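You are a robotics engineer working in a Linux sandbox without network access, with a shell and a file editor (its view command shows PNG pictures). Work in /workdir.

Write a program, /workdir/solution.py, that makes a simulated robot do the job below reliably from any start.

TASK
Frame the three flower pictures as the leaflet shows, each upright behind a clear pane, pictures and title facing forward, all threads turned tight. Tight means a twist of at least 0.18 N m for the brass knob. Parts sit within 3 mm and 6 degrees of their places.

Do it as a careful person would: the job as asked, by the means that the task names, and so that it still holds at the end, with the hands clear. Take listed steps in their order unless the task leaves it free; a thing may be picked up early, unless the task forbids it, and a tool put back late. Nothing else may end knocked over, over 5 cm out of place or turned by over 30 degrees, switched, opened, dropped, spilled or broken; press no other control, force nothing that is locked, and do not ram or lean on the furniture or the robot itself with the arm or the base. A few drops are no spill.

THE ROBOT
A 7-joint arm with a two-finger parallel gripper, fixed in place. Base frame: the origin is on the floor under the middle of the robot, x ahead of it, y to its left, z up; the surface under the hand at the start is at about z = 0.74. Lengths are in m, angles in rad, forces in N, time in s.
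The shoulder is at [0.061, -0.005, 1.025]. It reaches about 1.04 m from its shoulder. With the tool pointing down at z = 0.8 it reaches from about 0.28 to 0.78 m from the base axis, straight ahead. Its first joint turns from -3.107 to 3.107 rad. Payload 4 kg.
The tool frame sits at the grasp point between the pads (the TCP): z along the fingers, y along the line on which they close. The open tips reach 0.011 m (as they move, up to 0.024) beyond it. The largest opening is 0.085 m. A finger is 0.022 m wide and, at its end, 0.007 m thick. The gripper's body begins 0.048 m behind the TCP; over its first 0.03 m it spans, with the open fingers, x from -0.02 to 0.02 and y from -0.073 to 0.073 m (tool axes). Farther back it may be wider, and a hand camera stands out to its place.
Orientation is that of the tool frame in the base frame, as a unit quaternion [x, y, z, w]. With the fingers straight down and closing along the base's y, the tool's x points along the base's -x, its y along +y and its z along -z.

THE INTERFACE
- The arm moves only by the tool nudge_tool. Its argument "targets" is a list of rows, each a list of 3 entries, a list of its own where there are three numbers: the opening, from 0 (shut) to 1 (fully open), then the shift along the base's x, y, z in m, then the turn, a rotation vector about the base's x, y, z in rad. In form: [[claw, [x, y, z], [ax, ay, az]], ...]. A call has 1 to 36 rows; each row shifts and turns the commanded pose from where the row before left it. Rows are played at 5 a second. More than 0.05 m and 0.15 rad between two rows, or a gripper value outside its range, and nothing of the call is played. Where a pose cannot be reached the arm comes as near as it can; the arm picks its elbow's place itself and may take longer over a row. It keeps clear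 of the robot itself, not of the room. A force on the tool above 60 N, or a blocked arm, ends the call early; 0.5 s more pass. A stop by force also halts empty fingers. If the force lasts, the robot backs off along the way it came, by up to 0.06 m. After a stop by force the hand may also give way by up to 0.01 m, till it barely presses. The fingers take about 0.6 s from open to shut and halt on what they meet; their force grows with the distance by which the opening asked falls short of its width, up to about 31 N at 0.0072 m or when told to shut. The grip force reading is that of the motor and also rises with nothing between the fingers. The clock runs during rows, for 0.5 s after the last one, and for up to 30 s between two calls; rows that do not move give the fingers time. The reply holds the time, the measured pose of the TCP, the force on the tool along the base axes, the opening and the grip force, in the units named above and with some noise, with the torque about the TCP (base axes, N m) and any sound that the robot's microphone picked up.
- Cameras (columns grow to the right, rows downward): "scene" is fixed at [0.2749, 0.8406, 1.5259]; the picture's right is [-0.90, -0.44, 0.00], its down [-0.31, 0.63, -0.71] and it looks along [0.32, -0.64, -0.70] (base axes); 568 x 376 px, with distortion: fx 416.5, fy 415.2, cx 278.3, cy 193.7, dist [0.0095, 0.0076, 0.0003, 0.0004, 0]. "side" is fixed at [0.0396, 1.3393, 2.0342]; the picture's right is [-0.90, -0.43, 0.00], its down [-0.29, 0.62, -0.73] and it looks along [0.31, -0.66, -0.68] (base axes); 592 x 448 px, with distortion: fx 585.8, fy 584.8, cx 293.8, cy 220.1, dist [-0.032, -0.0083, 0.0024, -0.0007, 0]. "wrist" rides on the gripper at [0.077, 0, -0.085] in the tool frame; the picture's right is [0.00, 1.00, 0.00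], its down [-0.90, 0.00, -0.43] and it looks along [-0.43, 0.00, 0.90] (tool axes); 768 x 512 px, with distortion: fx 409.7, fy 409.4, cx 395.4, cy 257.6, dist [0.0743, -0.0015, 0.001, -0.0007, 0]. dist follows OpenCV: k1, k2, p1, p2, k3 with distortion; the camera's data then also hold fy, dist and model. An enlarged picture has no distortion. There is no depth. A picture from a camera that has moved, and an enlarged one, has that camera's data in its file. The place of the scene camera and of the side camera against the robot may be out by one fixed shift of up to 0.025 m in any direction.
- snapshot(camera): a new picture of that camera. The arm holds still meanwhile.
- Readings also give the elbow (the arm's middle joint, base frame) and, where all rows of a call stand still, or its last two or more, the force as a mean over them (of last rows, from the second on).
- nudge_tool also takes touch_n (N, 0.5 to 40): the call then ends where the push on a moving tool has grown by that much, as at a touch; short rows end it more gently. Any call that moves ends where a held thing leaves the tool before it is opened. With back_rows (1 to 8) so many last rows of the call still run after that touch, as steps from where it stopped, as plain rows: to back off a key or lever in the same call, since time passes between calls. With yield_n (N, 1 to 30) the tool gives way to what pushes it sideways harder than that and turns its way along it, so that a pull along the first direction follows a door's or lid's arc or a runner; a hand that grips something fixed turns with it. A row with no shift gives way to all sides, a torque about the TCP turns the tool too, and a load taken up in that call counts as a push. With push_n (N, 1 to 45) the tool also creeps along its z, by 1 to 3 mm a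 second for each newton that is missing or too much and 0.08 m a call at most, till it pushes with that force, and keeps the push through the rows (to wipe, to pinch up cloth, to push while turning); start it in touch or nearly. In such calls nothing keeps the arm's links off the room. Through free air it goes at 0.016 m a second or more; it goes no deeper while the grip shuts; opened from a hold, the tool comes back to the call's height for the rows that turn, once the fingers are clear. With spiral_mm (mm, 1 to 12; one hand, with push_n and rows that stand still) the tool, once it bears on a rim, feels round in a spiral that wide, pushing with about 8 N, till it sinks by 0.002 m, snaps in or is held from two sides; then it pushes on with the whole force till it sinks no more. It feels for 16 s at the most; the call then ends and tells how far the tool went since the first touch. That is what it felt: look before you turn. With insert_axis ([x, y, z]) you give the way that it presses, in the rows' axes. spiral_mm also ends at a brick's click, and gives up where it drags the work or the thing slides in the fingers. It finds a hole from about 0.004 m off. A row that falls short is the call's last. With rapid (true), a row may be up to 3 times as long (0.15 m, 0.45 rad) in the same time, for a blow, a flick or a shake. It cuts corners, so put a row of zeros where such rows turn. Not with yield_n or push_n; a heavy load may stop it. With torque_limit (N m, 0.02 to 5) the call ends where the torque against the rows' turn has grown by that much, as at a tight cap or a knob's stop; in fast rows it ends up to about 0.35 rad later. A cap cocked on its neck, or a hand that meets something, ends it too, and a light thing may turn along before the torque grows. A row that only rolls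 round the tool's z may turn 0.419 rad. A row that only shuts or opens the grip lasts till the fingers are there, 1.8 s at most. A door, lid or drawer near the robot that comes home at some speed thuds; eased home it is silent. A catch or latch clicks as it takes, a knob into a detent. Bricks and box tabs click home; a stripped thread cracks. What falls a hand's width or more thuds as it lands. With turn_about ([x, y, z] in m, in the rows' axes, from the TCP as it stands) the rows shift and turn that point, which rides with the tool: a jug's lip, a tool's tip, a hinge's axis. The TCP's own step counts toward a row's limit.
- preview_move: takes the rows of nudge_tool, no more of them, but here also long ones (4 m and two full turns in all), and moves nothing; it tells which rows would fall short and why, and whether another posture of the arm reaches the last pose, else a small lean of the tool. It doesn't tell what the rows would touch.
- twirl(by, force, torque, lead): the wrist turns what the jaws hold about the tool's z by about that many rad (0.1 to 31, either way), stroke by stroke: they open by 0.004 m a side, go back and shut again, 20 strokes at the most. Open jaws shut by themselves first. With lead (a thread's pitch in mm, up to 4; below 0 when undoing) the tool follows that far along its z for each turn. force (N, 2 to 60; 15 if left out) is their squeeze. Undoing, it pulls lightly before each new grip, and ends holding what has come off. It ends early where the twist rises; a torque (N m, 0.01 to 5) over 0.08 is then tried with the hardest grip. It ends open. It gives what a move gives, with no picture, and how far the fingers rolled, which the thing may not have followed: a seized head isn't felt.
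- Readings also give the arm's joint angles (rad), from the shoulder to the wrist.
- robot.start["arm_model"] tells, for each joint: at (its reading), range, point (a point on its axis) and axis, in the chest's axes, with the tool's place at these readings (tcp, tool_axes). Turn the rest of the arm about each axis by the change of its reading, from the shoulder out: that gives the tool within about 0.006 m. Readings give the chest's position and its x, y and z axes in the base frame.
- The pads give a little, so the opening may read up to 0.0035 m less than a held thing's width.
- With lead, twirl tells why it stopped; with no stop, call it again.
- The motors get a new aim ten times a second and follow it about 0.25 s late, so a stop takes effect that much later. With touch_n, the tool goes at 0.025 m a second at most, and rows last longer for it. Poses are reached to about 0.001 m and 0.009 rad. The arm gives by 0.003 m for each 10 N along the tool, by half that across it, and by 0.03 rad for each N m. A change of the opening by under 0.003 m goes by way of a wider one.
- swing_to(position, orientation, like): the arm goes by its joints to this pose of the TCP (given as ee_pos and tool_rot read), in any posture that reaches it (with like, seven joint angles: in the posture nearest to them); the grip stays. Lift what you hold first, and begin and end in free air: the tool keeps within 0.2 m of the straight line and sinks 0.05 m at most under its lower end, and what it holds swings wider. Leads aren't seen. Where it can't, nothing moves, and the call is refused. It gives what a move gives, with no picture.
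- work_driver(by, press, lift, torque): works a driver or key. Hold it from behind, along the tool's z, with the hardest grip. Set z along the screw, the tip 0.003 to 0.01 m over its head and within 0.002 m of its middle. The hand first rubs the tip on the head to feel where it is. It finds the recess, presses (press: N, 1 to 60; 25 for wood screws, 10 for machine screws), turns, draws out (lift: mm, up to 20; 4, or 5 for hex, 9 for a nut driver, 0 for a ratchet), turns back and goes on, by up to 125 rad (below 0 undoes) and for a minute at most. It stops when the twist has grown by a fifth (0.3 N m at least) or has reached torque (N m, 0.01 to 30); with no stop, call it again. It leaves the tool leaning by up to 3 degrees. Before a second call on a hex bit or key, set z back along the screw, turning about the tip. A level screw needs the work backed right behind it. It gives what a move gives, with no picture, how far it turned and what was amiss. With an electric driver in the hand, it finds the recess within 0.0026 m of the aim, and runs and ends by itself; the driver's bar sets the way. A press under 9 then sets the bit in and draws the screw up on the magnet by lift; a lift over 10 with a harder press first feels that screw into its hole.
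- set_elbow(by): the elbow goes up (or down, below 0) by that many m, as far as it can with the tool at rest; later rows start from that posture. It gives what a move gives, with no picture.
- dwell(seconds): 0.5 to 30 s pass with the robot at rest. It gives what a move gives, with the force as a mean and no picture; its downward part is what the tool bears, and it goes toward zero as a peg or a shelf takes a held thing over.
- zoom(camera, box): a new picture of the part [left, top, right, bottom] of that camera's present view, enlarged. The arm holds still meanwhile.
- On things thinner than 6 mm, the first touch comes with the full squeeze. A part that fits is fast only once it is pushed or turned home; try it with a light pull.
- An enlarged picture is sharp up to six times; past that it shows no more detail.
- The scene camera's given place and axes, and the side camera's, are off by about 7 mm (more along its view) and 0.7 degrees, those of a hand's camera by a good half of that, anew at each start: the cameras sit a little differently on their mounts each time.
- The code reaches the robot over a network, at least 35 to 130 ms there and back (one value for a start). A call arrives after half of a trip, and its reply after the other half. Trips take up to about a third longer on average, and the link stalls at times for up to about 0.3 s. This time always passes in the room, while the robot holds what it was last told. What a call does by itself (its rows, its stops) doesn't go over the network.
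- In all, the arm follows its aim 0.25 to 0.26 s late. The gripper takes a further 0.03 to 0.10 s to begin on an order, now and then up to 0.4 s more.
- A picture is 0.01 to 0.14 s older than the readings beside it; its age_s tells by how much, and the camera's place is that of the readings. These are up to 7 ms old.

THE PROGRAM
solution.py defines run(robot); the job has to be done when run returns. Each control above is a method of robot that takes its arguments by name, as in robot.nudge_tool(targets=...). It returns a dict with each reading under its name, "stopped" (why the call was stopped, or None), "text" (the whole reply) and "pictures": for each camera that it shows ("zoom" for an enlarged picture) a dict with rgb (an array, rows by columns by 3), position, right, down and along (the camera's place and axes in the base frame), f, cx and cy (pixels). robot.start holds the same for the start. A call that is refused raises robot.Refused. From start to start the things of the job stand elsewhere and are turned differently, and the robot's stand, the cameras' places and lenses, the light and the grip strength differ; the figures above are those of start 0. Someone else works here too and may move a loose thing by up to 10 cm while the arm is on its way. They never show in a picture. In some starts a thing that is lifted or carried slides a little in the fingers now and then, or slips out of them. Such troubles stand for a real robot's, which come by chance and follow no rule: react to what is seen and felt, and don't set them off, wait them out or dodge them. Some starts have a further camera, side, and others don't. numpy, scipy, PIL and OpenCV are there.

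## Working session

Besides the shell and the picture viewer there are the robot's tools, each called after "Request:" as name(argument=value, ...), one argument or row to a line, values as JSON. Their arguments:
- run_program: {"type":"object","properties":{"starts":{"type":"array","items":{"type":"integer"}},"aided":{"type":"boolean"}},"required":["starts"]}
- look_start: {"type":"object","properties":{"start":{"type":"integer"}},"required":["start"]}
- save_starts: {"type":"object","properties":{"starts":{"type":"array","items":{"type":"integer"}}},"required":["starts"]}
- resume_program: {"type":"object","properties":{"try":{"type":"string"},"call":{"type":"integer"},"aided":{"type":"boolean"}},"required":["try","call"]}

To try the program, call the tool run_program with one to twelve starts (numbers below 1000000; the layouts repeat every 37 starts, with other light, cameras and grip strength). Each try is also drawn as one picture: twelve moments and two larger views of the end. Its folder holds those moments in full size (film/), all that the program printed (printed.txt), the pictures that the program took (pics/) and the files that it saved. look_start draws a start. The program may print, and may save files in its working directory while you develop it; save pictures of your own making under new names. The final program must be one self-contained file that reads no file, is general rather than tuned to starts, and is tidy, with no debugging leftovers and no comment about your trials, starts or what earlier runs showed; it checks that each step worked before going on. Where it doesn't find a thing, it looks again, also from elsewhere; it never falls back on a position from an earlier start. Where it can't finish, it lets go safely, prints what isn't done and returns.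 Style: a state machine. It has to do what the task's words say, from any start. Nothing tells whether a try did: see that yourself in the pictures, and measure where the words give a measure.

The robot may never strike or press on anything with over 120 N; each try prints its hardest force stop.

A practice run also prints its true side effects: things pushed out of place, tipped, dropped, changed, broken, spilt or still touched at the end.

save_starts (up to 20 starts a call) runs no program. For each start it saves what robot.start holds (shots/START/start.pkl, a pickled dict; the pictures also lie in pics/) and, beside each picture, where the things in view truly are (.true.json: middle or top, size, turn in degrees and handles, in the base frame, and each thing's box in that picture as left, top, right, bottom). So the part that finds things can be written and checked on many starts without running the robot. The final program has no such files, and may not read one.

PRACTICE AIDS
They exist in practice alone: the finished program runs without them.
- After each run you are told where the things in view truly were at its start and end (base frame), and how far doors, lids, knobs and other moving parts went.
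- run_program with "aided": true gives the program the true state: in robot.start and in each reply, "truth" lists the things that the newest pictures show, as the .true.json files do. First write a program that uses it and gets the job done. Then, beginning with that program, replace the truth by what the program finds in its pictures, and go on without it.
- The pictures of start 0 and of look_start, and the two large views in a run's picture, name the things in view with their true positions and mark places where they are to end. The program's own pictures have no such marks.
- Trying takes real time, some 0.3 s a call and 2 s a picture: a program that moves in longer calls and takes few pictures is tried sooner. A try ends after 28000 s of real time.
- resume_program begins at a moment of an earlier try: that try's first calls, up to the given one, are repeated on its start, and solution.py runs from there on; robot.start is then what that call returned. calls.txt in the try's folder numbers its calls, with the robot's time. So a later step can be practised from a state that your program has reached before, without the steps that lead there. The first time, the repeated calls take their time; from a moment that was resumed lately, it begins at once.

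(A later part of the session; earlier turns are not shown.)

```bash
cd /workdir && cat src/f_plan.py
```

```text
# ---------------------------------------------------------------------------------- planning

STANDOFF = 0.07         # from here the hand looks at a part before it goes in
LIFT = 0.03
NARROW_PLAY = 0.006     # for the fingers, where a part lies close to something
REGRASP_COST = 1.5
EARLY_COST = 1.0
SHALLOW_COST = 4        # a shallow grip gives way easily, so the camera had better see the sheet's lower end
OPEN_GROUND = (-0.13, 0)    # on the board, before the foot
TABLE_RIM = (0.0305, 0.01, 0.05, 0.01)  # how far beyond each of the board's edges a part's middle is still well on the table
TROUBLE_COST = 1.2      # of a pose of the tool like one at which a step has failed


@dataclass(eq=False)
class Transfer:
    """One pick and put: with the part seen as turned by alike, the hand takes it by grasp and brings it to target."""
    part: Part
    alike: np.ndarray
    grasp: Grasp
    target: np.ndarray
    place: Place            # None where the part is only put down
    fall: float
    cost: float

    @property
    def pick(self):
        return self.part.pose @ self.alike @ self.grasp.tool

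    @property
    def entry(self):
        return self.place.entry if self.place else self.part.kind.slot_depth * (abs(self.target[2, 2]) > 0.99)


def topples(kind, where):
    """Whether a part that is put down so will fall over or roll."""
    return np.abs(where[2, 2] if kind is KNOB else where[2, :3]).max() < 0.95


def backed(tool, by):
    return tool @ pose(-by * Z)


class Planner:
    """Chooses among the grasps for one part."""

    def __init__(self, arm, room, part, troubles=(), grasps=None):
        self.arm, self.room, self.part, self.kind, self.troubles = arm, room, part, part.kind, troubles
        self.obstacles = room.obstacles(part)
        self.grasps = grasps or self.kind.grasps
        self.tools = np.array([g.tool for g in self.grasps])
        self.costs = np.array([g.cost for g in self.grasps])
        self.shallow = np.array([g.press > 0 for g in self.grasps])
        self.checked = {}

    def strain(self, where, rise, among=slice(None)):
        tools = where @ self.tools[among]
        strain = np.max([self.arm.strain(t) for t in (tools, backed(tools, STANDOFF), pose(rise * Z) @ tools)], axis=0)
        return strain + sum(TROUBLE_COST * ((np.abs(tools - trouble) * (1, 1, 1, 8)).max((1, 2)) < 0.2)
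                            for trouble in self.troubles)

    def has_room(self, where, index):
        """Whether the hand can come and go for this grasp."""
        key = (where.tobytes(), index)
        if key not in self.checked:
            grasp = self.grasps[index]
            tool, spare = where @ grasp.tool, 0.4 * (grasp.play - NARROW_PLAY)
            poses = [backed(tool, by) for by in (0, 0.02, 0.045, STANDOFF)] + [shifted(tool, LIFT * Z)]
            self.checked[key] = (hand(grasp.width, spare).at(tool).clear_of(self.obstacles, 0.0012)
                                 and hand(grasp.opening, spare).at(poses).clear_of(self.obstacles, 0.0012)
                                 and (grasp.made or hand(grasp.opening, 0.001).at(grasp.tool).clear_of(self.kind.solid, 0.0012)))
        return self.checked[key]

    def endings(self, place):
        """The grasps that can set the part into its place, the best first: their indices, costs and the part's falls."""
        target = self.room.target(place)
        costs = self.costs + self.kind.tilt_cost([g.tilt for g in self.grasps]) * (1 + SHALLOW_COST * self.shallow) \
            + self.strain(target, place.entry + 0.035)
        falls = np.full(len(costs), np.inf)
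        for index in np.flatnonzero(np.isfinite(costs)):
            falls[index] = next((fall for fall in np.arange(0, self.kind.fall + 0.001, 0.004)
                                 if self.has_room(shifted(target, (fall - 0.002) * Z), index)), np.inf)
        costs += 8 * falls
        indices = np.argsort(costs)[:np.isfinite(costs).sum()]
        return indices, costs[indices], falls[indices]

    def best(self, where, indices, costs):
        """The cheapest of these grasps with which the part can be taken from where: (cost, alike, rank)."""
        totals = np.array([costs + self.strain(where @ alike, LIFT, indices) for alike in self.kind.alike])
        for flat in np.argsort(totals, axis=None)[:np.isfinite(totals).sum()]:
            which, rank = np.unravel_index(flat, totals.shape)
            if self.has_room(where @ self.kind.alike[which], indices[rank]):
                return totals[which, rank], self.kind.alike[which], rank
        return np.inf, None, None

    def transfer(self, place):
        """The next pick and put towards the place: straight there, or by way of a spot for a new grip."""
        indices, costs, falls = self.endings(place)
        cost, alike, rank = self.best(self.part.pose, indices, costs)
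        straight = None if alike is None else Transfer(self.part, alike, self.grasps[indices[rank]],
                                                       self.room.target(place), place, falls[rank], cost)
        if cost < costs.min(initial=np.inf) + REGRASP_COST:
            return straight
        return self.detour(self.onward(place), cost) or straight

    def onward(self, place):
        """A function that tells what it costs to bring the part from a spot to its place, or the least that it can."""
        indices, costs, _ = self.endings(place)

        def cost(spot, least):
            if least:
                return min(np.min(costs + self.strain(spot @ alike, LIFT, indices), initial=np.inf) for alike in self.kind.alike)
            return self.best(spot, indices, costs)[0]
        return cost

    def detour(self, onward, limit=np.inf, spots=None):
        """The pick and put to the spot that is best with the cost of going on from it, if that is under the limit."""
        strains = self.strain(self.part.pose, LIFT)
        firsts = np.array([i for i in np.flatnonzero(np.isfinite(strains)) if self.has_room(self.part.pose, i)], int)
        options, chosen = [], None
        for spot, extra in (spots or self.room.spots(self.part)) if len(firsts) else ():
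            first = self.costs[firsts] + strains[firsts] + self.strain(spot, LIFT, firsts) + REGRASP_COST + extra
            if self.kind.stands and abs(spot[2, 2]) > 0.99:
                up = spot[2] @ self.tools[firsts]
                first += SHALLOW_COST * self.shallow[firsts] * self.kind.tilt_cost(np.degrees(np.arctan2(up[:, 0], -up[:, 2])), 2)
            options.append((first.min() + onward(spot, True), first, spot))
        for bound, first, spot in sorted(options, key=lambda option: option[0])[:80]:
            if bound >= limit - 0.1:
                break
            rank = next((r for r in np.argsort(first)[:np.isfinite(first).sum()] if self.has_room(spot, firsts[r])), None)
            total = np.inf if rank is None else first[rank] + onward(spot, False)
            if total < limit:
                limit, chosen = total, Transfer(self.part, pose(), self.grasps[firsts[rank]], spot, None, 0.0, total)
        return chosen

    def parking(self, origin):
        """The best spot for putting down the held part, which came from origin, and how far it will fall there."""
        spots = self.room.spots(self.part, lying=True) + [(origin, 1 + 3 * topples(self.kind, origin))]
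        options = sorted(((extra + self.strain(spot, LIFT)[0] + 2 * distance(spot, self.arm.pose), spot)
                          for spot, extra in spots), key=lambda option: option[0])
        for fall, (cost, spot) in itertools.product((0.0, 0.005, 0.012, 0.02, 0.035), options):
            if np.isfinite(cost) and self.has_room(shifted(spot, fall * Z), 0):
                return spot, fall
        raise Setback(f"there is no room for the {self.kind.name}")


@functools.cache
def shallow_grasps(kind):
    """Grasps for a sheet that lies on something: the leading corners of the pads only just take its side edges."""
    half, width, grasps = kind.size[2] / 2, kind.size[1], []
    edge = np.arange(-half, half, 0.0005)[:, None] * Z
    points = [(z * Z, 0) for z in (half - 0.012, half - 0.018, 0, 0.018 - half, 0.012 - half)]
    for grasp, depth in itertools.product(grasps_across(Y, width, points, ((0, 0),)), (0.003, 0.0002, -0.0008)):
        along, _, inward = grasp.tool[0, :3]
        if abs(inward) < 0.6 or grasp.tilt % 10:
            continue
        tool = shifted(grasp.tool, (depth - 0.011 * abs(along)) * np.sign(inward) * X)
        x, _, z = apply(inverse(tool), edge).T
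        contact = 0.0005 * np.sum((np.abs(x) < 0.011) & (z < tip_reach(width) + max(0.0015 - depth, 0) / abs(inward)))
        if contact >= 0.0025:
            grasps.append(Grasp(tool, width, grasp.tilt, 1 + 0.003 / contact - 150 * depth, NARROW_PLAY, 0.0055 - depth))
    return grasps


@functools.cache
def pinches(kind):
    """Grasps for a sheet that leans on something: across its thickness, at a corner or the middle of an edge."""
    points = [((kind.size / 2 - 0.01) * (0, y, z), 2.5) for y in (-1, 0, 1) for z in (-1, 0, 1) if y or z]
    return [replace(grasp, tilt=np.inf, play=play, cost=grasp.cost + 0.01 / play) for play in (0.016, NARROW_PLAY)
            for grasp in grasps_across(X, kind.size[0], points, ((0.002, 0),), step=15)]


def awkward_grasps(part):
    """For a part that the usual grasps cannot get at: narrow ones, and ones that only serve to take it elsewhere."""
    kind = part.kind
    grasps = [replace(grasp, play=NARROW_PLAY, cost=grasp.cost + 1) for grasp in kind.grasps]
    if kind.stands:
        return kind.grasps + grasps + shallow_grasps(kind) + pinches(kind)
    if kind is KNOB:
        return grasps + [replace(grasp, tool=spin @ grasp.tool, tilt=np.inf, play=0.024) for spin in kind.alike[:6]
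                         for grasp in grasps_across(Y, 0.015, [(-0.012 * Z, 1)], ((0.004, 0),)) if abs(grasp.tilt) >= 125]
    along, up = np.eye(3)[kind.size.argmax()], np.eye(3)[np.abs(part.pose[2, :3]).argmax()]
    if along @ up:
        return grasps
    up = up * np.sign(part.pose[2, :3] @ up)
    across = np.cross(along, up)
    length, width, height = (abs(kind.size @ axis) for axis in (along, across, up))
    for cant, side, tilt in itertools.product((0, -9, 9, -17, 17), (1, -1), range(-60, 61, 10)):
        rotation = (turn(along, cant) @ turn(across, tilt))[:3, :3] @ np.column_stack([side * along, side * across, -up])
        down, slant = apply(turn(along, cant), -up), abs(np.sin(np.radians(cant)))
        level = (width * slant + height * up @ down) / 2 - 0.011 * abs(np.sin(np.radians(tilt)))
        for shift, depth, play in itertools.product(np.linspace(-0.3, 0.3, 7), (0.0035, 0.006, 0.009), (NARROW_PLAY, 0.011)):
            if depth > 0.004 or abs(tilt) <= 10:
                tips = shift * length * along + (level + depth) * down
                cost = 1 + 0.01 / depth + 0.01 / play + 5 * slant + 20 * length * abs(shift) + abs(tilt) / 100
                grasps.append(Grasp(pose(tips - tip_reach(width) * rotation[:, 2], rotation),
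                                    width + 0.6 * height * slant, np.inf, cost, play))
    return grasps


def turn_over(arm, room, part, troubles):
    """A pick and put that only leaves a sheet or a knob better placed, or None."""
    def prospect(spot, least):
        hidden = len(part.kind.alike) == 1 and room.faces_away(spot)
        return 2.5 if topples(part.kind, spot) else 3 * abs(spot[2, 0]) + 6 * hidden
    if part.kind in (POST, RAIL):
        return None
    return Planner(arm, room, part, troubles, awkward_grasps(part)).detour(prospect, spots=room.spots(part) + room.brinks(part))


def next_transfer(arm, room, place, troubles):
    """The best pick and put towards filling the place, or None."""
    parts = room.loose(place.kind)
    for awkward in (False, True):
        options = [Planner(arm, room, part, troubles, awkward and awkward_grasps(part)).transfer(place)
                   for part in parts if not part.unread]
        if any(options):
            return min(filter(None, options), key=lambda option: option.cost)
    return next(filter(None, (turn_over(arm, room, part, troubles) for part in parts)), None)


@dataclass(eq=False)
class Drag:
    """The shut fingers bear on a lying part with the tool at this pose, and slide it by the shift."""
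    part: Part
    tool: np.ndarray
    shift: np.ndarray


def cramp_of(arm, room, rail):
    """A function that tells how cramped a grasp from above would be after a shift of the rail."""
    usual = [grasp for grasp in RAIL.grasps if grasp.tilt in (-10, 0, 10) and grasp.cost < 0.6]
    planner = Planner(arm, room, rail, grasps=usual + [replace(grasp, play=NARROW_PLAY) for grasp in usual])
    now = inverse(room.board) @ rail.pose
    heading = turn(Z, np.degrees(np.arctan2(-now[0, 1], now[1, 1])))

    def cramp(shift):
        spot = shifted(heading, (now[:3, 3] + shift @ room.board[:3, :3]) * (1, 1, 0))
        return next((3 * (grasp.play == NARROW_PLAY) for rest in rests(RAIL, pose(), spot)[:1]
                     for index, grasp in enumerate(planner.grasps) if planner.has_room(room.board @ rest, index)), 10)
    return cramp


def next_drag(arm, room, part):
    """The best way to slide a part that cannot be gripped where it lies towards open ground, or None."""
    obstacles, things, axis = room.obstacles(part), room.things(part), np.abs(part.pose[2, :3]).argmax()
    up = part.pose[:3, axis] * np.sign(part.pose[2, axis])
    top, tip = part.pose[:3, 3] + part.kind.size[axis] / 2 * up, pose(-tip_reach(0) * Z)
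    tools = np.array([shifted(turn(Z, bearing) @ turn(Y, -tilt) @ pose(rotation=FORWARD) @ tip, top + (0.002 + tilt / 5000) * Z)
                      for bearing in range(0, 360, 15) for tilt in (0, 20, 35, 50)])
    futile = [unit(drag.shift) for drag in room.drags if distance(drag.part.pose, part.pose) < 0.003]
    lengths, cramp, options = (0.03, 0.045, 0.06, 0.1, 0.15), None, []
    if part.kind is RAIL:
        lengths, cramp = (0.004, 0.007, 0.01, 0.013, 0.016, 0.02, *lengths), cramp_of(arm, room, part)
    for length, bearing in itertools.product(lengths, range(0, 360, 18)):
        shift = room.board[:3, :3] @ apply(turn(Z, bearing), length * X)
        climb = max(-(up @ shift) / up[2], 0) * Z
        way = part.kind.solid.at([shifted(part.pose, s * (shift + climb) + 0.002 * Z) for s in np.linspace(0.2, 1, 9)])
        spot = apply(inverse(room.board), part.pose[:3, 3] + shift)[:2]
        if way.clear_of(things, min(part.solid.gap(things), 0.004) - 0.001) and np.all(beyond_board(spot[None]) < TABLE_RIM):
            blocked = not way.clear_of(obstacles, min(part.solid.gap(obstacles), 0) - 0.002)
            cost = 10 * (blocked or climb[2] > 0.002) + cramp(shift) + 24 * length if cramp else 3 * blocked + room.random.uniform(0, 1)
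            cost += 6 * sum(direction @ unit(shift) > 0.7 for direction in futile)
            options.append((cost + 25 * np.linalg.norm(spot - OPEN_GROUND), shift))
    for _, shift in sorted(options, key=lambda option: option[0]):
        strains = arm.strain(tools) + arm.strain(pose(shift) @ tools) + arm.strain(pose(0.05 * Z) @ tools)
        for tool in tools[np.argsort(strains)[:np.isfinite(strains).sum()]]:
            way = [shifted(tool, s * shift + rise * Z) for s in np.linspace(0, 1, 6) for rise in (0.003, 0.05)]
            if hand(0.0, 0.003).at(way).clear_of(obstacles, 0.001):
                return Drag(part, tool, shift)
    return None


def early_move(arm, room, troubles):
    """A transfer or a drag for a part that the hand could hardly get at once the frame stands before it, or None."""
    for part in room.loose(RAIL, KNOB):
        place = next(place for place in PLACES if place.kind is part.kind)
        later = Planner(arm, room.before(place), part)
        plan, onward = later.transfer(place), later.onward(place)
        move = Planner(arm, room, part, troubles).detour(onward, plan.cost - EARLY_COST if plan else np.inf)
        if move is None and plan is None:
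            move = Planner(arm, room, part, troubles, awkward_grasps(part)).detour(onward) \
                or (next_drag(arm, room, part) if part.kind is RAIL else turn_over(arm, room, part, troubles))
        if move:
            return move
    return None


def next_move(arm, room, places, troubles):
    """The transfer or drag that best serves the first of the open places, or None. The pictures may go in any order."""
    kind = places[0].kind
    step = [place for place in places if place.kind in FRONTS] if kind in FRONTS else places[:1]
    transfers = (next_transfer(arm, room, place, troubles) for place in step)
    drags = (next_drag(arm, room, part) for part in room.loose(kind) if kind is not KNOB)
    return next(filter(None, itertools.chain(transfers, drags)), None)


# ---------------------------------------------------------------------------------- places to look from

def camera_over(frame, point, away, bearing, tilt):
    """The tool pose from which the wrist camera looks at a point; bearing and tilt are taken in the frame."""
    rotation = (frame @ turn(Z, bearing) @ turn(Y, -tilt))[:3, :3] @ FORWARD
    camera = pose(rotation=rotation) @ CAMERA
    return pose(point - away * camera[:3, 2] - camera[:3, 3], rotation)


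def stance(arm, obstacles, frame, point, away, bearing, tilt):
    """The easy pose that comes nearest to looking at a point of the frame in this way."""
    options = []
    for farther, aside, steeper in itertools.product((0, -0.05, 0.05), range(-60, 61, 15), range(-45, 46, 15)):
        tool = camera_over(frame, apply(frame, np.array(point)), away + farther, bearing + aside, tilt - steeper)
        options.append((abs(farther) / 0.1 + abs(aside) / 40 + abs(steeper) / 40 + arm.strain(tool), tool))
    for cost, tool in sorted(options, key=lambda option: option[0]):
        if np.isfinite(cost) and hand(arm.claw).at(tool).clear_of(obstacles, 0.02):
            return tool
    raise NoWay("there is no place to look from")


def shown(view, points, normals, blockers):
    """Which of these patches a view shows from near enough and squarely enough."""
    rays = view.eye - points
    good = (np.linalg.norm(rays, axis=1) < 0.55) & (np.sum(unit(rays) * normals, 1) > 0.5)
    good &= view.inside(view.project(points), 30)
    good[good] = view.sees(points[good], blockers + view.hand.grown(0.004))
    return good


def vantage(arm, room, obstacles, views, points, normals, weights):
    """The easy pose from which the wrist camera shows most of what the views so far have missed."""
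    random, blockers = room.random, room.blockers()
    weights = weights * 0.25 ** sum(shown(view, points, normals, blockers) for view in views)
    ahead, options = unit((room.board[:3, 3] - arm.shoulder)[:2]), []
    for point in points[random.choice(len(points), 400, p=weights / weights.sum())]:
        bearing = np.degrees(np.arctan2(*(point - arm.shoulder)[1::-1])) + random.uniform(-70, 70)
        tool = camera_over(pose(), point, random.uniform(0.25, 0.42), bearing, random.uniform(-15, 75))
        tool = tool @ pose(-random.uniform(0, 0.1) * X)
        strain, facing = arm.strain(tool), unit((backed(tool, arm.hand_length)[:3, 3] - arm.shoulder)[:2]) @ ahead
        if strain < 1 and facing > 0.3 and hand(arm.claw).at(tool).clear_of(obstacles, 0.02):
            gain = weights[shown(arm.last_view.moved_to(tool), points, normals, blockers)].sum()
            options.append((gain * (1 - 0.4 * strain - 0.3 * distance(tool, arm.pose)), tool))
    if not options:
        raise NoWay("there is no place to look from")
    return max(options, key=lambda option: option[0])[1]
```

```bash
cd /workdir && cat src/a_geometry.py src/b_shapes.py
```

```text
"""Builds the standing frame: posts, pictures, panes, top rail, knobs and title plate.

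Poses are 4 x 4 matrices in the base frame unless said otherwise. The foot's frame has its origin
under the middle of its row of rods, x to the back, y to the left and z up. The board's frame is
that of the foot where the foot belongs, and a part's frame has these same axes when the part sits
in its place.
"""
import contextlib
import copy
import functools
import itertools
from collections import Counter
from dataclasses import dataclass, replace

import cv2
import numpy as np
from scipy.spatial.transform import Rotation

X, Y, Z = np.eye(3)


# ---------------------------------------------------------------------------------- poses

def unit(v):
    return v / np.maximum(np.linalg.norm(v, axis=-1, keepdims=True), 1e-12)


def pose(position=(0, 0, 0), rotation=None):
    matrix = np.eye(4)
    matrix[:3, 3] = position
    if rotation is not None:
        matrix[:3, :3] = rotation
    return matrix


def rotation_of(vector):
    return cv2.Rodrigues(np.asarray(vector, float))[0]


def turn(axis, degrees):
    return pose(rotation=rotation_of(np.radians(degrees) * axis))


def twist(six):
    return pose(six[:3], rotation_of(six[3:]))


def inverse(a):
    return pose(-a[:3, :3].T @ a[:3, 3], a[:3, :3].T)


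def apply(a, points):
    return points @ a[:3, :3].T + a[:3, 3]


def shifted(a, by):
    return pose(a[:3, 3] + by, a[:3, :3])


def turn_between(a, b):
    return Rotation.from_matrix(b[:3, :3] @ a[:3, :3].T).as_rotvec()


def distance(a, b):
    return float(np.linalg.norm(b[:3, 3] - a[:3, 3]))


def angle(a, b):
    return float(np.linalg.norm(turn_between(a, b)))


# ---------------------------------------------------------------------------------- boxes

@dataclass
class Boxes:
    """Oriented boxes: middles (n, 3), axes in columns (n, 3, 3) and half sizes (n, 3)."""
    middle: np.ndarray
    axes: np.ndarray
    half: np.ndarray

    @staticmethod
    def spanning(*spans):
        """From (x0, x1, y0, y1, z0, z1) for each box."""
        s = np.array(spans, float).reshape(-1, 3, 2)
        return Boxes(s.mean(2), np.tile(np.eye(3), (len(s), 1, 1)), np.abs(s[..., 1] - s[..., 0]) / 2)

    @staticmethod
    def of_size(size):
        return Boxes(np.zeros((1, 3)), np.eye(3)[None], np.array([size]) / 2)

    def __add__(self, other):
        return Boxes(np.vstack([self.middle, other.middle]), np.vstack([self.axes, other.axes]),
                     np.vstack([self.half, other.half]))

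    def __getitem__(self, which):
        return Boxes(self.middle[which], self.axes[which], self.half[which])

    def at(self, poses):
        """The boxes moved to a pose, or to each of several."""
        a = np.reshape(poses, (-1, 1, 4, 4))
        middle = (a[..., :3, :3] @ self.middle[..., None])[..., 0] + a[..., :3, 3]
        return Boxes(middle.reshape(-1, 3), (a[..., :3, :3] @ self.axes).reshape(-1, 3, 3), np.tile(self.half, (len(a), 1)))

    def grown(self, by):
        return Boxes(self.middle, self.axes, np.maximum(self.half + by, 1e-4))

    def corners(self):
        signs = np.array(list(itertools.product((-1, 1), repeat=3)))
        return self.middle[:, None] + np.einsum("nij,nkj->nki", self.axes, signs * self.half[:, None])

    def apart_from(self, where):
        """Without the box that has its middle at this pose."""
        return self[np.linalg.norm(self.middle - where[:3, 3], axis=1) > 0.002]

    def hold(self, points):
        """Which points lie inside a box."""
        local = np.einsum("nij,nki->nkj", self.axes, points - self.middle[:, None])
        return np.any(np.all(np.abs(local) < self.half[:, None], axis=2), axis=0)

    def hide(self, eye, points):
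        """Which points lie behind or inside a box, seen from the eye."""
        starts = np.einsum("nij,ni->nj", self.axes, eye - self.middle)[..., None]
        rays = self.axes.transpose(0, 2, 1) @ (points - eye).T + 1e-12
        middles, halves = -starts / rays, self.half[..., None] / np.abs(rays)
        enter, leave = (middles - halves).max(1), (middles + halves).min(1)
        return np.any((enter < leave) & (enter < 1) & (enter > 0), axis=0)

    def gaps(self, other, most=0.03):
        """The gap to each of the other boxes, up to most, by separating axes; below 0 where they overlap."""
        offset, gaps = other.middle[None] - self.middle[:, None], np.full(len(other.middle), float(most))
        mine, theirs = (np.einsum("nij,nj->ni", np.abs(b.axes), b.half) for b in (self, other))
        i, j = np.nonzero((np.abs(offset) - mine[:, None] - theirs).max(2) < most)
        if len(i):
            a, b = self.axes[i].transpose(0, 2, 1), other.axes[j].transpose(0, 2, 1)
            across = a[:, :, None, [1, 2, 0]] * b[:, None, :, [2, 0, 1]] - a[:, :, None, [2, 0, 1]] * b[:, None, :, [1, 2, 0]]
            axes = np.concatenate([a, b, unit(across.reshape(-1, 9, 3) + 1e-9)], 1)
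            apart = np.abs(axes @ offset[i, j][..., None]) - np.abs(axes @ self.axes[i]) @ self.half[i][..., None] \
                - np.abs(axes @ other.axes[j]) @ other.half[j][..., None]
            np.minimum.at(gaps, j, apart.max((1, 2)))
        return gaps

    def gap(self, other, most=0.03):
        return self.gaps(other, most).min(initial=most)

    def clear_of(self, other, margin):
        """The margin is one for all the other boxes, or one for each."""
        return bool(np.all(self.gaps(other, np.max(margin, initial=-1.0)) >= margin))


NO_BOXES = Boxes.spanning()


# ---------------------------------------------------------------------------------- outlines
# An outline has one row for each point: place (3), tangent (3) and the radius by which a round
# surface stands off that place, to the left or the right as seen.

def line(a, b, step=0.004, radius=0.0):
    a, b = np.array(a, float), np.array(b, float)
    count = max(2, round(np.linalg.norm(b - a) / step))
    points = a + (np.arange(count)[:, None] + 0.5) / count * (b - a)
    return np.c_[points, np.tile(unit(b - a), (count, 1)), np.full(count, radius)]


def circle(middle, radius, count=16):
    t = np.arange(count) * 2 * np.pi / count
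    return np.c_[middle + radius * np.c_[np.cos(t), np.sin(t), 0 * t], -np.sin(t), np.cos(t), 0 * t, 0 * t]


def rectangle(x0, x1, y0, y1, z, step=0.004):
    corners = [(x0, y0, z), (x1, y0, z), (x1, y1, z), (x0, y1, z)]
    return np.vstack([line(corners[i - 1], corners[i], step) for i in range(4)])


def cuboid(size, step=0.004):
    x, y, z = np.array(size) / 2
    return np.vstack([rectangle(-x, x, -y, y, s * z, step) for s in (-1, 1)]
                     + [line((s * x, t * y, -z), (s * x, t * y, z), step) for s in (-1, 1) for t in (-1, 1)])


def cylinder(x, y, z0, z1, radius, step=0.004):
    return np.vstack([line((x, y, z0), (x, y, z1), step, s * radius) for s in (-1, 1)])


# ---------------------------------------------------------------------------------- the hand

FULL_OPENING = 0.085
CAMERA = pose((0.0769, 0, -0.0845), np.column_stack([Y, unit(np.array([-0.902, 0, -0.431])),
                                                   unit(np.array([-0.431, 0, 0.902]))]))


def tip_reach(opening):
    """How far the finger tips stand beyond the TCP."""
    return np.sqrt(0.05715 ** 2 - (opening / 2 - 0.005) ** 2) - 0.0321


@functools.lru_cache(64)
def hand(opening, spare=0.0):
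    """The gripper with its camera, in the tool frame, with room to spare round all but the finger tips."""
    tip, half, fingers, links = tip_reach(opening), opening / 2, [], []
    for s in (-1, 1):
        fingers += [(-0.011, 0.011, s * half, s * (half + 0.0075), tip - 0.038, tip),
                    (-0.009, 0.009, s * half, s * (half + 0.0135), tip - 0.040, tip - 0.007)]
        links += [(-0.020, 0.020, s * (half + 0.001 + spare), s * (half + 0.034), tip - 0.070, tip - 0.036)]
    knuckle = 0.062 + 0.165 * opening
    return Boxes.spanning(*fingers) + Boxes.spanning(
        *links, (-0.020, 0.020, -knuckle, knuckle, -0.100, -0.047),
        (-0.038, 0.038, -0.038, 0.038, -0.260, -0.075),
        (-0.055, -0.031, -0.017, 0.017, -0.124, -0.084),
        (0.066, 0.099, -0.022, 0.022, -0.137, -0.087),
        (0.000, 0.079, -0.045, 0.045, -0.173, -0.137),
        (-0.055, 0.055, -0.055, 0.055, -0.370, -0.260)).grown(spare)


def finger_outline(opening):
    """The edges of the pads that the wrist camera sees, in the tool frame."""
    tip, half, lines = tip_reach(opening), opening / 2, []
    for s in (-1, 1):
        inner, outer = s * (half + 0.0015), s * (half + 0.0068)
        lines += [line((0.011, y, tip - 0.036), (0.011, y, tip - 0.008), 0.003) for y in (inner, outer)]
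        lines += [line((x, inner + s * 0.001, z), (x, outer - s * 0.001, z), 0.0008)
                  for x, z in ((0.011, tip - 0.038), (0.0095, tip - 0.0015))]
        lines += [line((-0.011, s * half, tip - 0.02), (-0.011, s * half, tip - 0.006), 0.003),
                  line((-0.006, s * half, tip), (0.006, s * half, tip), 0.003)]
    return np.vstack(lines)


# ---------------------------------------------------------------------------------- board, foot and leaflet

@dataclass(eq=False)
class Shape:
    outline: np.ndarray
    solid: Boxes


def stand_spans(stands, half_length, height):
    return [(x - 0.008, x + 0.008, y - half_length, y + half_length, 0, height) for x, y in stands]


def tops(spans):
    return np.vstack([rectangle(*span[:4], span[5]) for span in spans])


BOARD_SPAN = (-0.230, 0.110, -0.410, 0.410)
TABLE_LEVEL = -0.012
GROUND = Boxes.spanning((-0.8, 0.8, -1, 1, -0.2, TABLE_LEVEL), (*BOARD_SPAN, -0.1, 0))
TALL_STANDS = [(-0.18, 0.27), (-0.07, 0.34), (0.04, 0.26), (-0.04, -0.29), (0.015, -0.29), (0.07, -0.29)]
LOW_STANDS = [(-0.18, 0.10)]
STAND_SPANS = stand_spans(TALL_STANDS, 0.045, 0.014) + stand_spans(LOW_STANDS, 0.040, 0.007)
STANDS = Boxes.spanning(*STAND_SPANS)
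BOARD_EDGE = rectangle(*BOARD_SPAN, -0.0003, 0.01)
BOARD = Shape(np.vstack([BOARD_EDGE, tops(STAND_SPANS)]), NO_BOXES)

FOOT_SPAN = (-0.0498, 0.0338, -0.1695, 0.1695)
ROD_Y, ROD_TOP, PIN_Y, PIN_TOP, ROD_RADIUS = 0.144, 0.158, 0.048, 0.090, 0.003
RODS = [(s * y, top) for s in (-1, 1) for y, top in ((ROD_Y, ROD_TOP), (PIN_Y, PIN_TOP))]
SLOT_X = -0.038
RIB_SPANS = [(s * 0.0157, s * 0.020, -0.16, 0.16, 0.02, 0.0257) for s in (-1, 1)] \
    + [(SLOT_X - 0.006, SLOT_X + 0.006, -0.04, 0.04, 0.02, 0.026)]
FOOT_BODY = Boxes.spanning((*FOOT_SPAN, 0, 0.02), *RIB_SPANS,
                           *[(-ROD_RADIUS, ROD_RADIUS, y - ROD_RADIUS, y + ROD_RADIUS, 0, top) for y, top in RODS])
PLAIN_FOOT = Shape(np.vstack([rectangle(*FOOT_SPAN, 0.019)]
                             + [cylinder(0, y, 0.03, top - 0.01, ROD_RADIUS) for y, top in RODS]),
                   Boxes.spanning((*FOOT_SPAN, 0, 0.0188)))
FOOT = Shape(np.vstack([PLAIN_FOOT.outline, tops(RIB_SPANS)]
                       + [cylinder(0, y, top - 0.009, top - 0.002, ROD_RADIUS, 0.001) for y, top in RODS]
                       + [circle(np.array([0, y, top]), 0.002, 8) for y, top in RODS]), PLAIN_FOOT.solid)
PLAIN_FIXTURE = Shape(np.vstack([PLAIN_FOOT.outline, BOARD_EDGE]), FOOT.solid)
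FIXTURE = Shape(np.vstack([FOOT.outline, BOARD.outline]), FOOT.solid)

LEAFLET_SPAN = (0.0, 0.297, -0.21, 0.21)    # x runs up the page from the middle of its lower edge
LEAFLET_LEAN = pose((0, 0, -0.005)) @ turn(Y, -60)
LEAFLET = Shape(rectangle(*LEAFLET_SPAN, 0, 0.01), Boxes.spanning((*LEAFLET_SPAN, -0.1, -0.001)))


# ---------------------------------------------------------------------------------- the parts

HALF_TURNS = [pose(), turn(Z, 180), turn(Y, 180), turn(X, 180)]


@dataclass(eq=False)
class Grasp:
    tool: np.ndarray        # the tool's pose in the part's frame
    width: float
    tilt: float             # degrees between the fingers and the part's down, above 0 with the camera on top
    cost: float
    play: float = 0.016     # by which the fingers open wider than the part
    press: float = 0.0      # how much deeper the fingers go unless they touch what the part lies on
    made: bool = False      # for the grasp with which a part is held now

    @property
    def opening(self):
        return min(FULL_OPENING, self.width + self.play)


@dataclass(eq=False)
class Kind(Shape):
    name: str
    stuff: str
    size: np.ndarray
    grasps: list
    tilts: tuple            # pairs of tilt and cost for setting the part in; low where the camera sees its lower end
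    alike: list             # the turns that leave the part as it is
    lies: list              # the turns in which it can lie on the board
    stands: list = ()       # where on the board it can stand in a slot instead
    slot_depth: float = 0.0
    fall: float = 0.0       # how far it may slide into its place when let go

    def tilt_cost(self, degrees, beyond=np.inf):
        return np.interp(degrees, *zip(*self.tilts), left=beyond, right=beyond)

    @property
    def lower_end(self):
        return -self.size[2] / 2 * Z


def grasps_across(closing, width, points, depths=((0.007, 0.0), (0.003, 0.5)), step=5):
    """Grasps all round a closing axis: the pads reach by each depth beyond each point. Both come with a cost."""
    grasps = []
    for degrees, side in itertools.product(range(-180, 180, step), (1, -1)):
        rotation = turn(side * closing, degrees)[:3, :3] @ np.column_stack([np.cross(Z, side * closing),
                                                                            side * closing, -Z])
        tilt = round(np.degrees(np.arctan2(rotation[2, 0], -rotation[2, 2])))
        for (point, cost), (depth, extra) in itertools.product(points, depths):
            tool = pose(point - (tip_reach(width) - depth) * rotation[:, 2], rotation)
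            grasps.append(Grasp(tool, width, tilt, cost + extra))
    return grasps


def block(name, stuff, size, outlines, **fields):
    return Kind(np.vstack(outlines), Boxes.of_size(size), name, stuff, np.array(size), **fields)


def sheet(name, stuff, width, height, margin=0.0, **fields):
    """A thin upright part, held by its side edges near the top. The print on its front leaves a margin."""
    outline = cuboid((0.003, width, height), 0.003)
    outline[outline[:, 0] < -0.00149, 1] *= 1 - 2 * margin / width
    ends = (1, -1) if len(fields["alike"]) > 1 else (1,)
    points = [(end * (height / 2 - down) * Z, cost) for end in ends
              for down, cost in ((0.005, 0), (0.001, 0.4), (-0.002, 0.9))]
    return block(name, stuff, (0.003, width, height), [outline], grasps=grasps_across(Y, width, points, ((0.007, 0.0),)),
                 lies=[turn(Y, 90), turn(Y, -90)], **fields)


def knob():
    head, neck = 0.0126, 0.0075
    outline = np.vstack([circle(0.015 * Z, 0.006, 12), circle(0.0115 * Z, head, 24), circle(0.0025 * Z, head, 24),
                         circle(-0.015 * Z, neck), circle(-0.015 * Z, 0.0034, 12), cylinder(0, 0, 0.0025, 0.0115, head, 0.003),
                         cylinder(0, 0, -0.015, -0.002, neck, 0.003)])
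    spokes = Boxes.spanning(*[(-0.92 * r, 0.92 * r, -0.38 * r, 0.38 * r, z0, z1)
                              for r, z0, z1 in ((head, 0.0025, 0.0115), (neck, -0.015, 0.0145))])
    spins = [turn(Z, degrees) for degrees in range(0, 360, 30)]
    grasps = [Grasp(spin @ g.tool, g.width, g.tilt, g.cost) for spin in spins[:6]
              for g in grasps_across(Y, 0.025, [(0.006 * Z, 0)])]
    return Kind(outline, spokes.at([turn(Z, degrees) for degrees in (0, 45, 90, 135)]), "knob", "brass",
                np.array([0.025, 0.025, 0.030]), grasps, tilts=((-20, 1.5), (-10, 0.3), (0, 0), (10, 0.3), (20, 1.5)),
                alike=spins, lies=[pose(), turn(Y, 72), turn(Y, 180)])


POST_POINTS = [(z * Z, cost) for z, cost in ((0.042, 0), (0.02, 0.3), (0, 0.5), (-0.02, 0.3), (-0.042, 0))]
POST = block("post", "walnut", (0.028, 0.022, 0.114), alike=HALF_TURNS,
             lies=[pose(), turn(X, 90), turn(X, 90) @ turn(Z, 90)],
             grasps=grasps_across(Y, 0.022, POST_POINTS) + grasps_across(X, 0.028, POST_POINTS),
             tilts=((-50, 1.5), (-20, 0.7), (0, 0.2), (15, 0.2), (25, 0.8), (45, 0.8), (55, 0), (65, 0), (75, 0.8), (90, 2)),
             outlines=[cuboid((0.028, 0.014, 0.114), 0.002)] + [circle(s * 0.057 * Z, 0.0035) for s in (-1, 1)]
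             + [line((x, y, -0.053), (x, y, 0.053), 0.003) for x in (-0.014, 0.014) for y in (-0.011, 0.011)]
             + [line((x, y, -0.053), (x, y, 0.053), 0.006) for x in (-0.0085, -0.0045, 0.0045, 0.0085) for y in (-0.011, 0.011)])
TALL_SHEET = dict(width=0.081, height=0.112, stands=TALL_STANDS, slot_depth=0.014, fall=0.055,
                  tilts=((-45, 1.2), (-15, 0.6), (0, 0.4), (15, 0.2), (25, 0.2), (35, 1.5), (50, 1.5), (55, 0.2), (60, 0),
                         (70, 0.8), (90, 1.5)))
FERN, ROSE, POPPY = (sheet(f"{name} picture", "card", alike=[pose()], margin=margin, **TALL_SHEET)
                     for name, margin in (("fern", 0.0002), ("rose", 0.0002), ("poppy", 0.0006)))
PANE = sheet("pane", "acrylic", alike=HALF_TURNS, **TALL_SHEET)
PLATE = sheet("title plate", "brass", 0.070, 0.022, alike=[pose()], stands=LOW_STANDS, slot_depth=0.007,
              tilts=((25, 2), (45, 0.5), (55, 0), (65, 0), (75, 1)))
RAIL_GRASPS = grasps_across(X, 0.032, [((0, y, 0.003), 12 * abs(y)) for y in (0, -0.03, 0.03, -0.06, 0.06)],
                            ((0.006, 0.0), (0.002, 0.2), (-0.002, 0.4), (-0.005, 1.0)))
RAIL = block("top rail", "walnut", (0.032, 0.324, 0.014), alike=HALF_TURNS[:2], lies=[pose()],
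             grasps=[grasp for grasp in RAIL_GRASPS if hand(0.032)[:1].at(grasp.tool).corners()[..., 2].min() < 0.002],
             tilts=((-45, 3), (30, 3), (45, 1.5), (55, 0)),
             outlines=[cuboid((0.032, 0.324, 0.014), 0.003)] + [circle(np.array([0, s * ROD_Y, 0.007]), 0.0043) for s in (-1, 1)])
KNOB = knob()

# The pictures' fronts in 6 x 5 patches: warmth, then purple, from top to bottom and from one side to the middle.
FRONTS = {kind: np.take(front, (0, 1, 2, 1, 0), axis=2).transpose(1, 2, 0) / 10 for kind, front in (
    (FERN, (((-3, -4, -8), (-3, -5, -7), (-3, -6, -6), (-3, -6, -6), (-3, -6, -5), (-2, -4, -3)),
            ((2, 0, -7), (2, -2, -6), (2, -4, -4), (1, -5, -4), (0, -5, -2), (1, -2, -1)))),
    (ROSE, (((3, 0, -1), (4, -1, 0), (4, -1, 0), (4, 1, -1), (4, 2, 1), (3, 2, -3)),
            ((-3, 4, 7), (-3, 9, 10), (-3, 9, 10), (-4, 3, 7), (-5, -9, -3), (-3, -6, -4)))),
    (POPPY, (((-8, 2, 4), (-7, 8, 7), (-4, 9, 8), (-7, -2, 8), (-7, -6, -6), (-6, -7, -6)),
             ((-2, -2, 0), (-1, 0, 5), (-2, 0, 6), (-2, -1, -1), (-2, -6, -2), (-1, -4, -4)))))}


@dataclass(eq=False)
class Place:
    """Where a part goes, in the foot's frame; entry is how far above it the part begins to engage."""
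    kind: Kind
    pose: np.ndarray
    entry: float

    def seats(self, target, where):
        """Whether a part at this pose has gone in; a knob has once it sits on its thread."""
        return np.all(np.abs(where - target)[:3, 3] < (0.003, 0.003, 0.008 if self.kind is KNOB else 0.003))


BAYS = (0.096, 0.0, -0.096)     # from the viewer's left
PLACES = ([Place(POST, pose((0, y, 0.077)), top - 0.02) for y, top in sorted(RODS, reverse=True)]
          + [Place(kind, pose((0.0065, y, 0.076)), 0.114) for kind, y in zip((FERN, ROSE, POPPY), BAYS)]
          + [Place(PANE, pose((-0.0065, y, 0.076)), 0.114) for y in BAYS]
          + [Place(RAIL, pose((0, 0, 0.141)), ROD_TOP - 0.134)]
          + [Place(KNOB, pose((0, s * ROD_Y, 0.163)), ROD_TOP - 0.148) for s in (1, -1)]
          + [Place(PLATE, pose((SLOT_X, 0, 0.031)), 0.006)])
```

```bash
cd /workdir && cat t91.py t88.py dev/lib.py dev/ed.py
```

```text
exec(open('dev/lib.py').read())
QUIET=1
for run,k in pickle.load(open('dev/offtable.pkl','rb')):
    S=state(run,k); J=Job.__new__(Job); J.__dict__.update(S); arm,room,t=J.arm,J.room,J.transfer; arm.hazard=room.hazard
    goal=J.hanging_free(t.target@inverse(J.held),t.entry+.02); ob=room.obstacles(t.part); out=[]; t0=time.time()
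    for j in [arm.course([goal])[0],*arm.postures(goal)]:
        c,_,w=arm.way(goal,j,ob,J.load)
        out.append(f'{c:.1f}/{beyond_board(apply(inverse(room.board),w[:,:3,3])[:,:2]).max():.3f}/{int(arm.keeps_within(w,EASY_RANGE,ob))}' if len(w) else '-')
    print(run,k,t.part.kind.name,out,f'{time.time()-t0:.1f}s')
for n in (36,60,74):
    S=state('028_start53',n); r=S['room']; r.drags=[]; t0=time.time(); m=early_move(S['arm'],r,[]); print(n,type(m).__name__,m.shift if isinstance(m,Drag) else m and m.cost,f'{time.time()-t0:.0f}s')
    for i in range(3):
        t0=time.time(); d=next_drag(S['arm'],r,r.loose(RAIL)[0]); r.drags.append(d); print('   ',d.shift,d.tool[:3,2],f'{time.time()-t0:.0f}s')
exec(open('dev/lib.py').read())
QUIET=1
run='028_start53'
def things(m):
    def f(self,without=None):
        return sum((p.solid for p in self.parts if p is not without), FOOT_BODY.at(self.foot) + LEAFLET.solid.grown(m).at(self.board @ self.leaflet))
    return f
for n in (36,74):
  for m in (.009,.006,.003):
    Room.things=things(m)
    S=state(run,n); r=S['room']; arm=S['arm']; p=r.loose(RAIL)[0]; P0=p.pose.copy()
    for dx in ((0,) if n==36 else (.004,.007,.010,.013,.016)):
        p.pose=shifted(P0,r.board[:3,0]*dx); P=Planner(arm,r,p,(),awkward_grasps(p)); st=P.strain(p.pose,LIFT); t0=time.time()
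        ok=sorted((P.costs[i]+st[i],i) for i in np.flatnonzero(np.isfinite(st)) if P.has_room(p.pose,i))
        print(n,m,dx,len(P.grasps),len(ok),[(round(float(c),1),(p.pose@P.tools[i])[:3,2].round(2).tolist(),round(float(P.tools[i][1,3]),2)) for c,i in ok[:2]],f'{time.time()-t0:.1f}s')
  print(np.degrees(np.arccos(P0[2,2])))
import glob,sys,json,os,pickle,time
for f in sorted(glob.glob('/workdir/src/*.py')): exec(compile(open(f).read(),f,'exec'))
np.set_printoptions(precision=3,suppress=True,linewidth=200)
def shot(s):
    st=pickle.load(open(f'/workdir/shots/{s}/start.pkl','rb'))
    T={}
    for c in ('scene','side','wrist'):
        p=f'/workdir/shots/{s}/pics/000_{c}.true.json'
        if os.path.exists(p):
            for x in json.load(open(p))['things']: T[(x['name'],tuple(x['centre']))]=x
    return st,list(T.values())
exec(open('/workdir/dev/truth.py').read())
exec(open('/workdir/dev/harness.py').read())
def runlog(run):
    d=pickle.load(open(f'/workdir/runs/{run}/dev.pkl','rb')); return d
def tool_of(r): return pose(r['ee_pos'],Rotation.from_quat(r['tool_rot']).as_matrix())
def runviews(run,mount,cam='wrist'):
    """call number -> View"""
    d=runlog(run); fs=sorted((f for f in glob.glob(f'/workdir/runs/{run}/pics/*_{cam}.json') if not os.path.basename(f).startswith('000')),key=lambda f:int(os.path.basename(f).split('_')[0]))
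    calls=[c for c in d['log'] if (c[1]=='snapshot' and c[2]['camera']==cam) or (cam=='zoom' and c[1]=='zoom')]; out={}
    for f,c in zip(fs[len(fs)-len(calls):],calls):
        j=json.load(open(f)); j['rgb']=cv2.imread(f[:-4]+'png')[...,::-1].copy(); r=[x[3] for x in d['log'] if x[0]<c[0] and 'ee_pos' in x[3]][-1]; t=tool_of(r)
        out[c[0]]=View(j,mount,float(np.clip(r['opening'],0,.085))); out[c[0]].ee=t; out[c[0]].reply=r; out[c[0]].truth=c[3].get('truth')
    if cam=='wrist':
        b=np.median([v.ee[:3,3]-(v.given@inverse(CAMERA))[:3,3] for v in out.values()],axis=0)
        for v in out.values(): v.given=shifted(v.given,b)
    return out
def state(run,n):
    s=runlog(run)['saved']; k=max(k for k in s if k<=n); return loads(s[k][1])
def draw(v,sh,F,sc=1,others=NO_BOXES,im=None,col=(0,255,0)):
    if im is None: im=cv2.resize(v.rgb,None,fx=sc,fy=sc,interpolation=cv2.INTER_CUBIC)
    for u in visible_outline(v,sh.outline,F,others+v.hand+sh.solid.grown(-.0004).at(F))[1]: cv2.circle(im,tuple(np.round(((u+.5)*sc-.5)*16).astype(int)),14,col,-1,cv2.LINE_AA,4)
    return im
def save(im,f='/workdir/pics/m.png'): cv2.imwrite(f,np.ascontiguousarray(im[...,::-1]))
def grid(ims,cols):
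    ims=list(ims)+[np.zeros_like(ims[0])]*(-len(ims)%cols); return np.vstack([np.hstack(ims[i:i+cols]) for i in range(0,len(ims),cols)])

def cviews(s,mount):
    S=pickle.load(open(f'/workdir/dev/C{s}.pkl','rb')); vs=[View(S[k],mount,0.0) for k in 'abcdef']
    o=np.median([S[k]['p']-v.tool[:3,3] for k,v in zip('abcdef',vs)],axis=0)
    vs.append(View(S['start']['wrist'],mount,.085))
    for v in vs: v.given=shifted(v.given,o)
    return pose(S['O'],S['Y']),S['truth'],vs

def endstate(run):
    s=runlog(run)['saved']; return loads(s[max(s)][1])
def survey_set(run):
    S=endstate(run); V=runviews(run,S['arm'].mount); T=shot(int(run.split('start')[1]))[1]; r=S['room']
    return S,r,list(V.values()),true_parts(T,r.board)
LOUD=0
def sub(f,a,b):
    f='/workdir/'+f; s=open(f).read(); assert s.count(a)==1,(f,s.count(a),a[:80]); open(f,'w').write(s.replace(a,b))
def between(f,a,b,new):
    f='/workdir/'+f; s=open(f).read(); assert s.count(a)==1,(f,s.count(a),a); i=s.index(a); j=s.index(b,i+1) if b else len(s); open(f,'w').write(s[:i]+new+s[j:])
```

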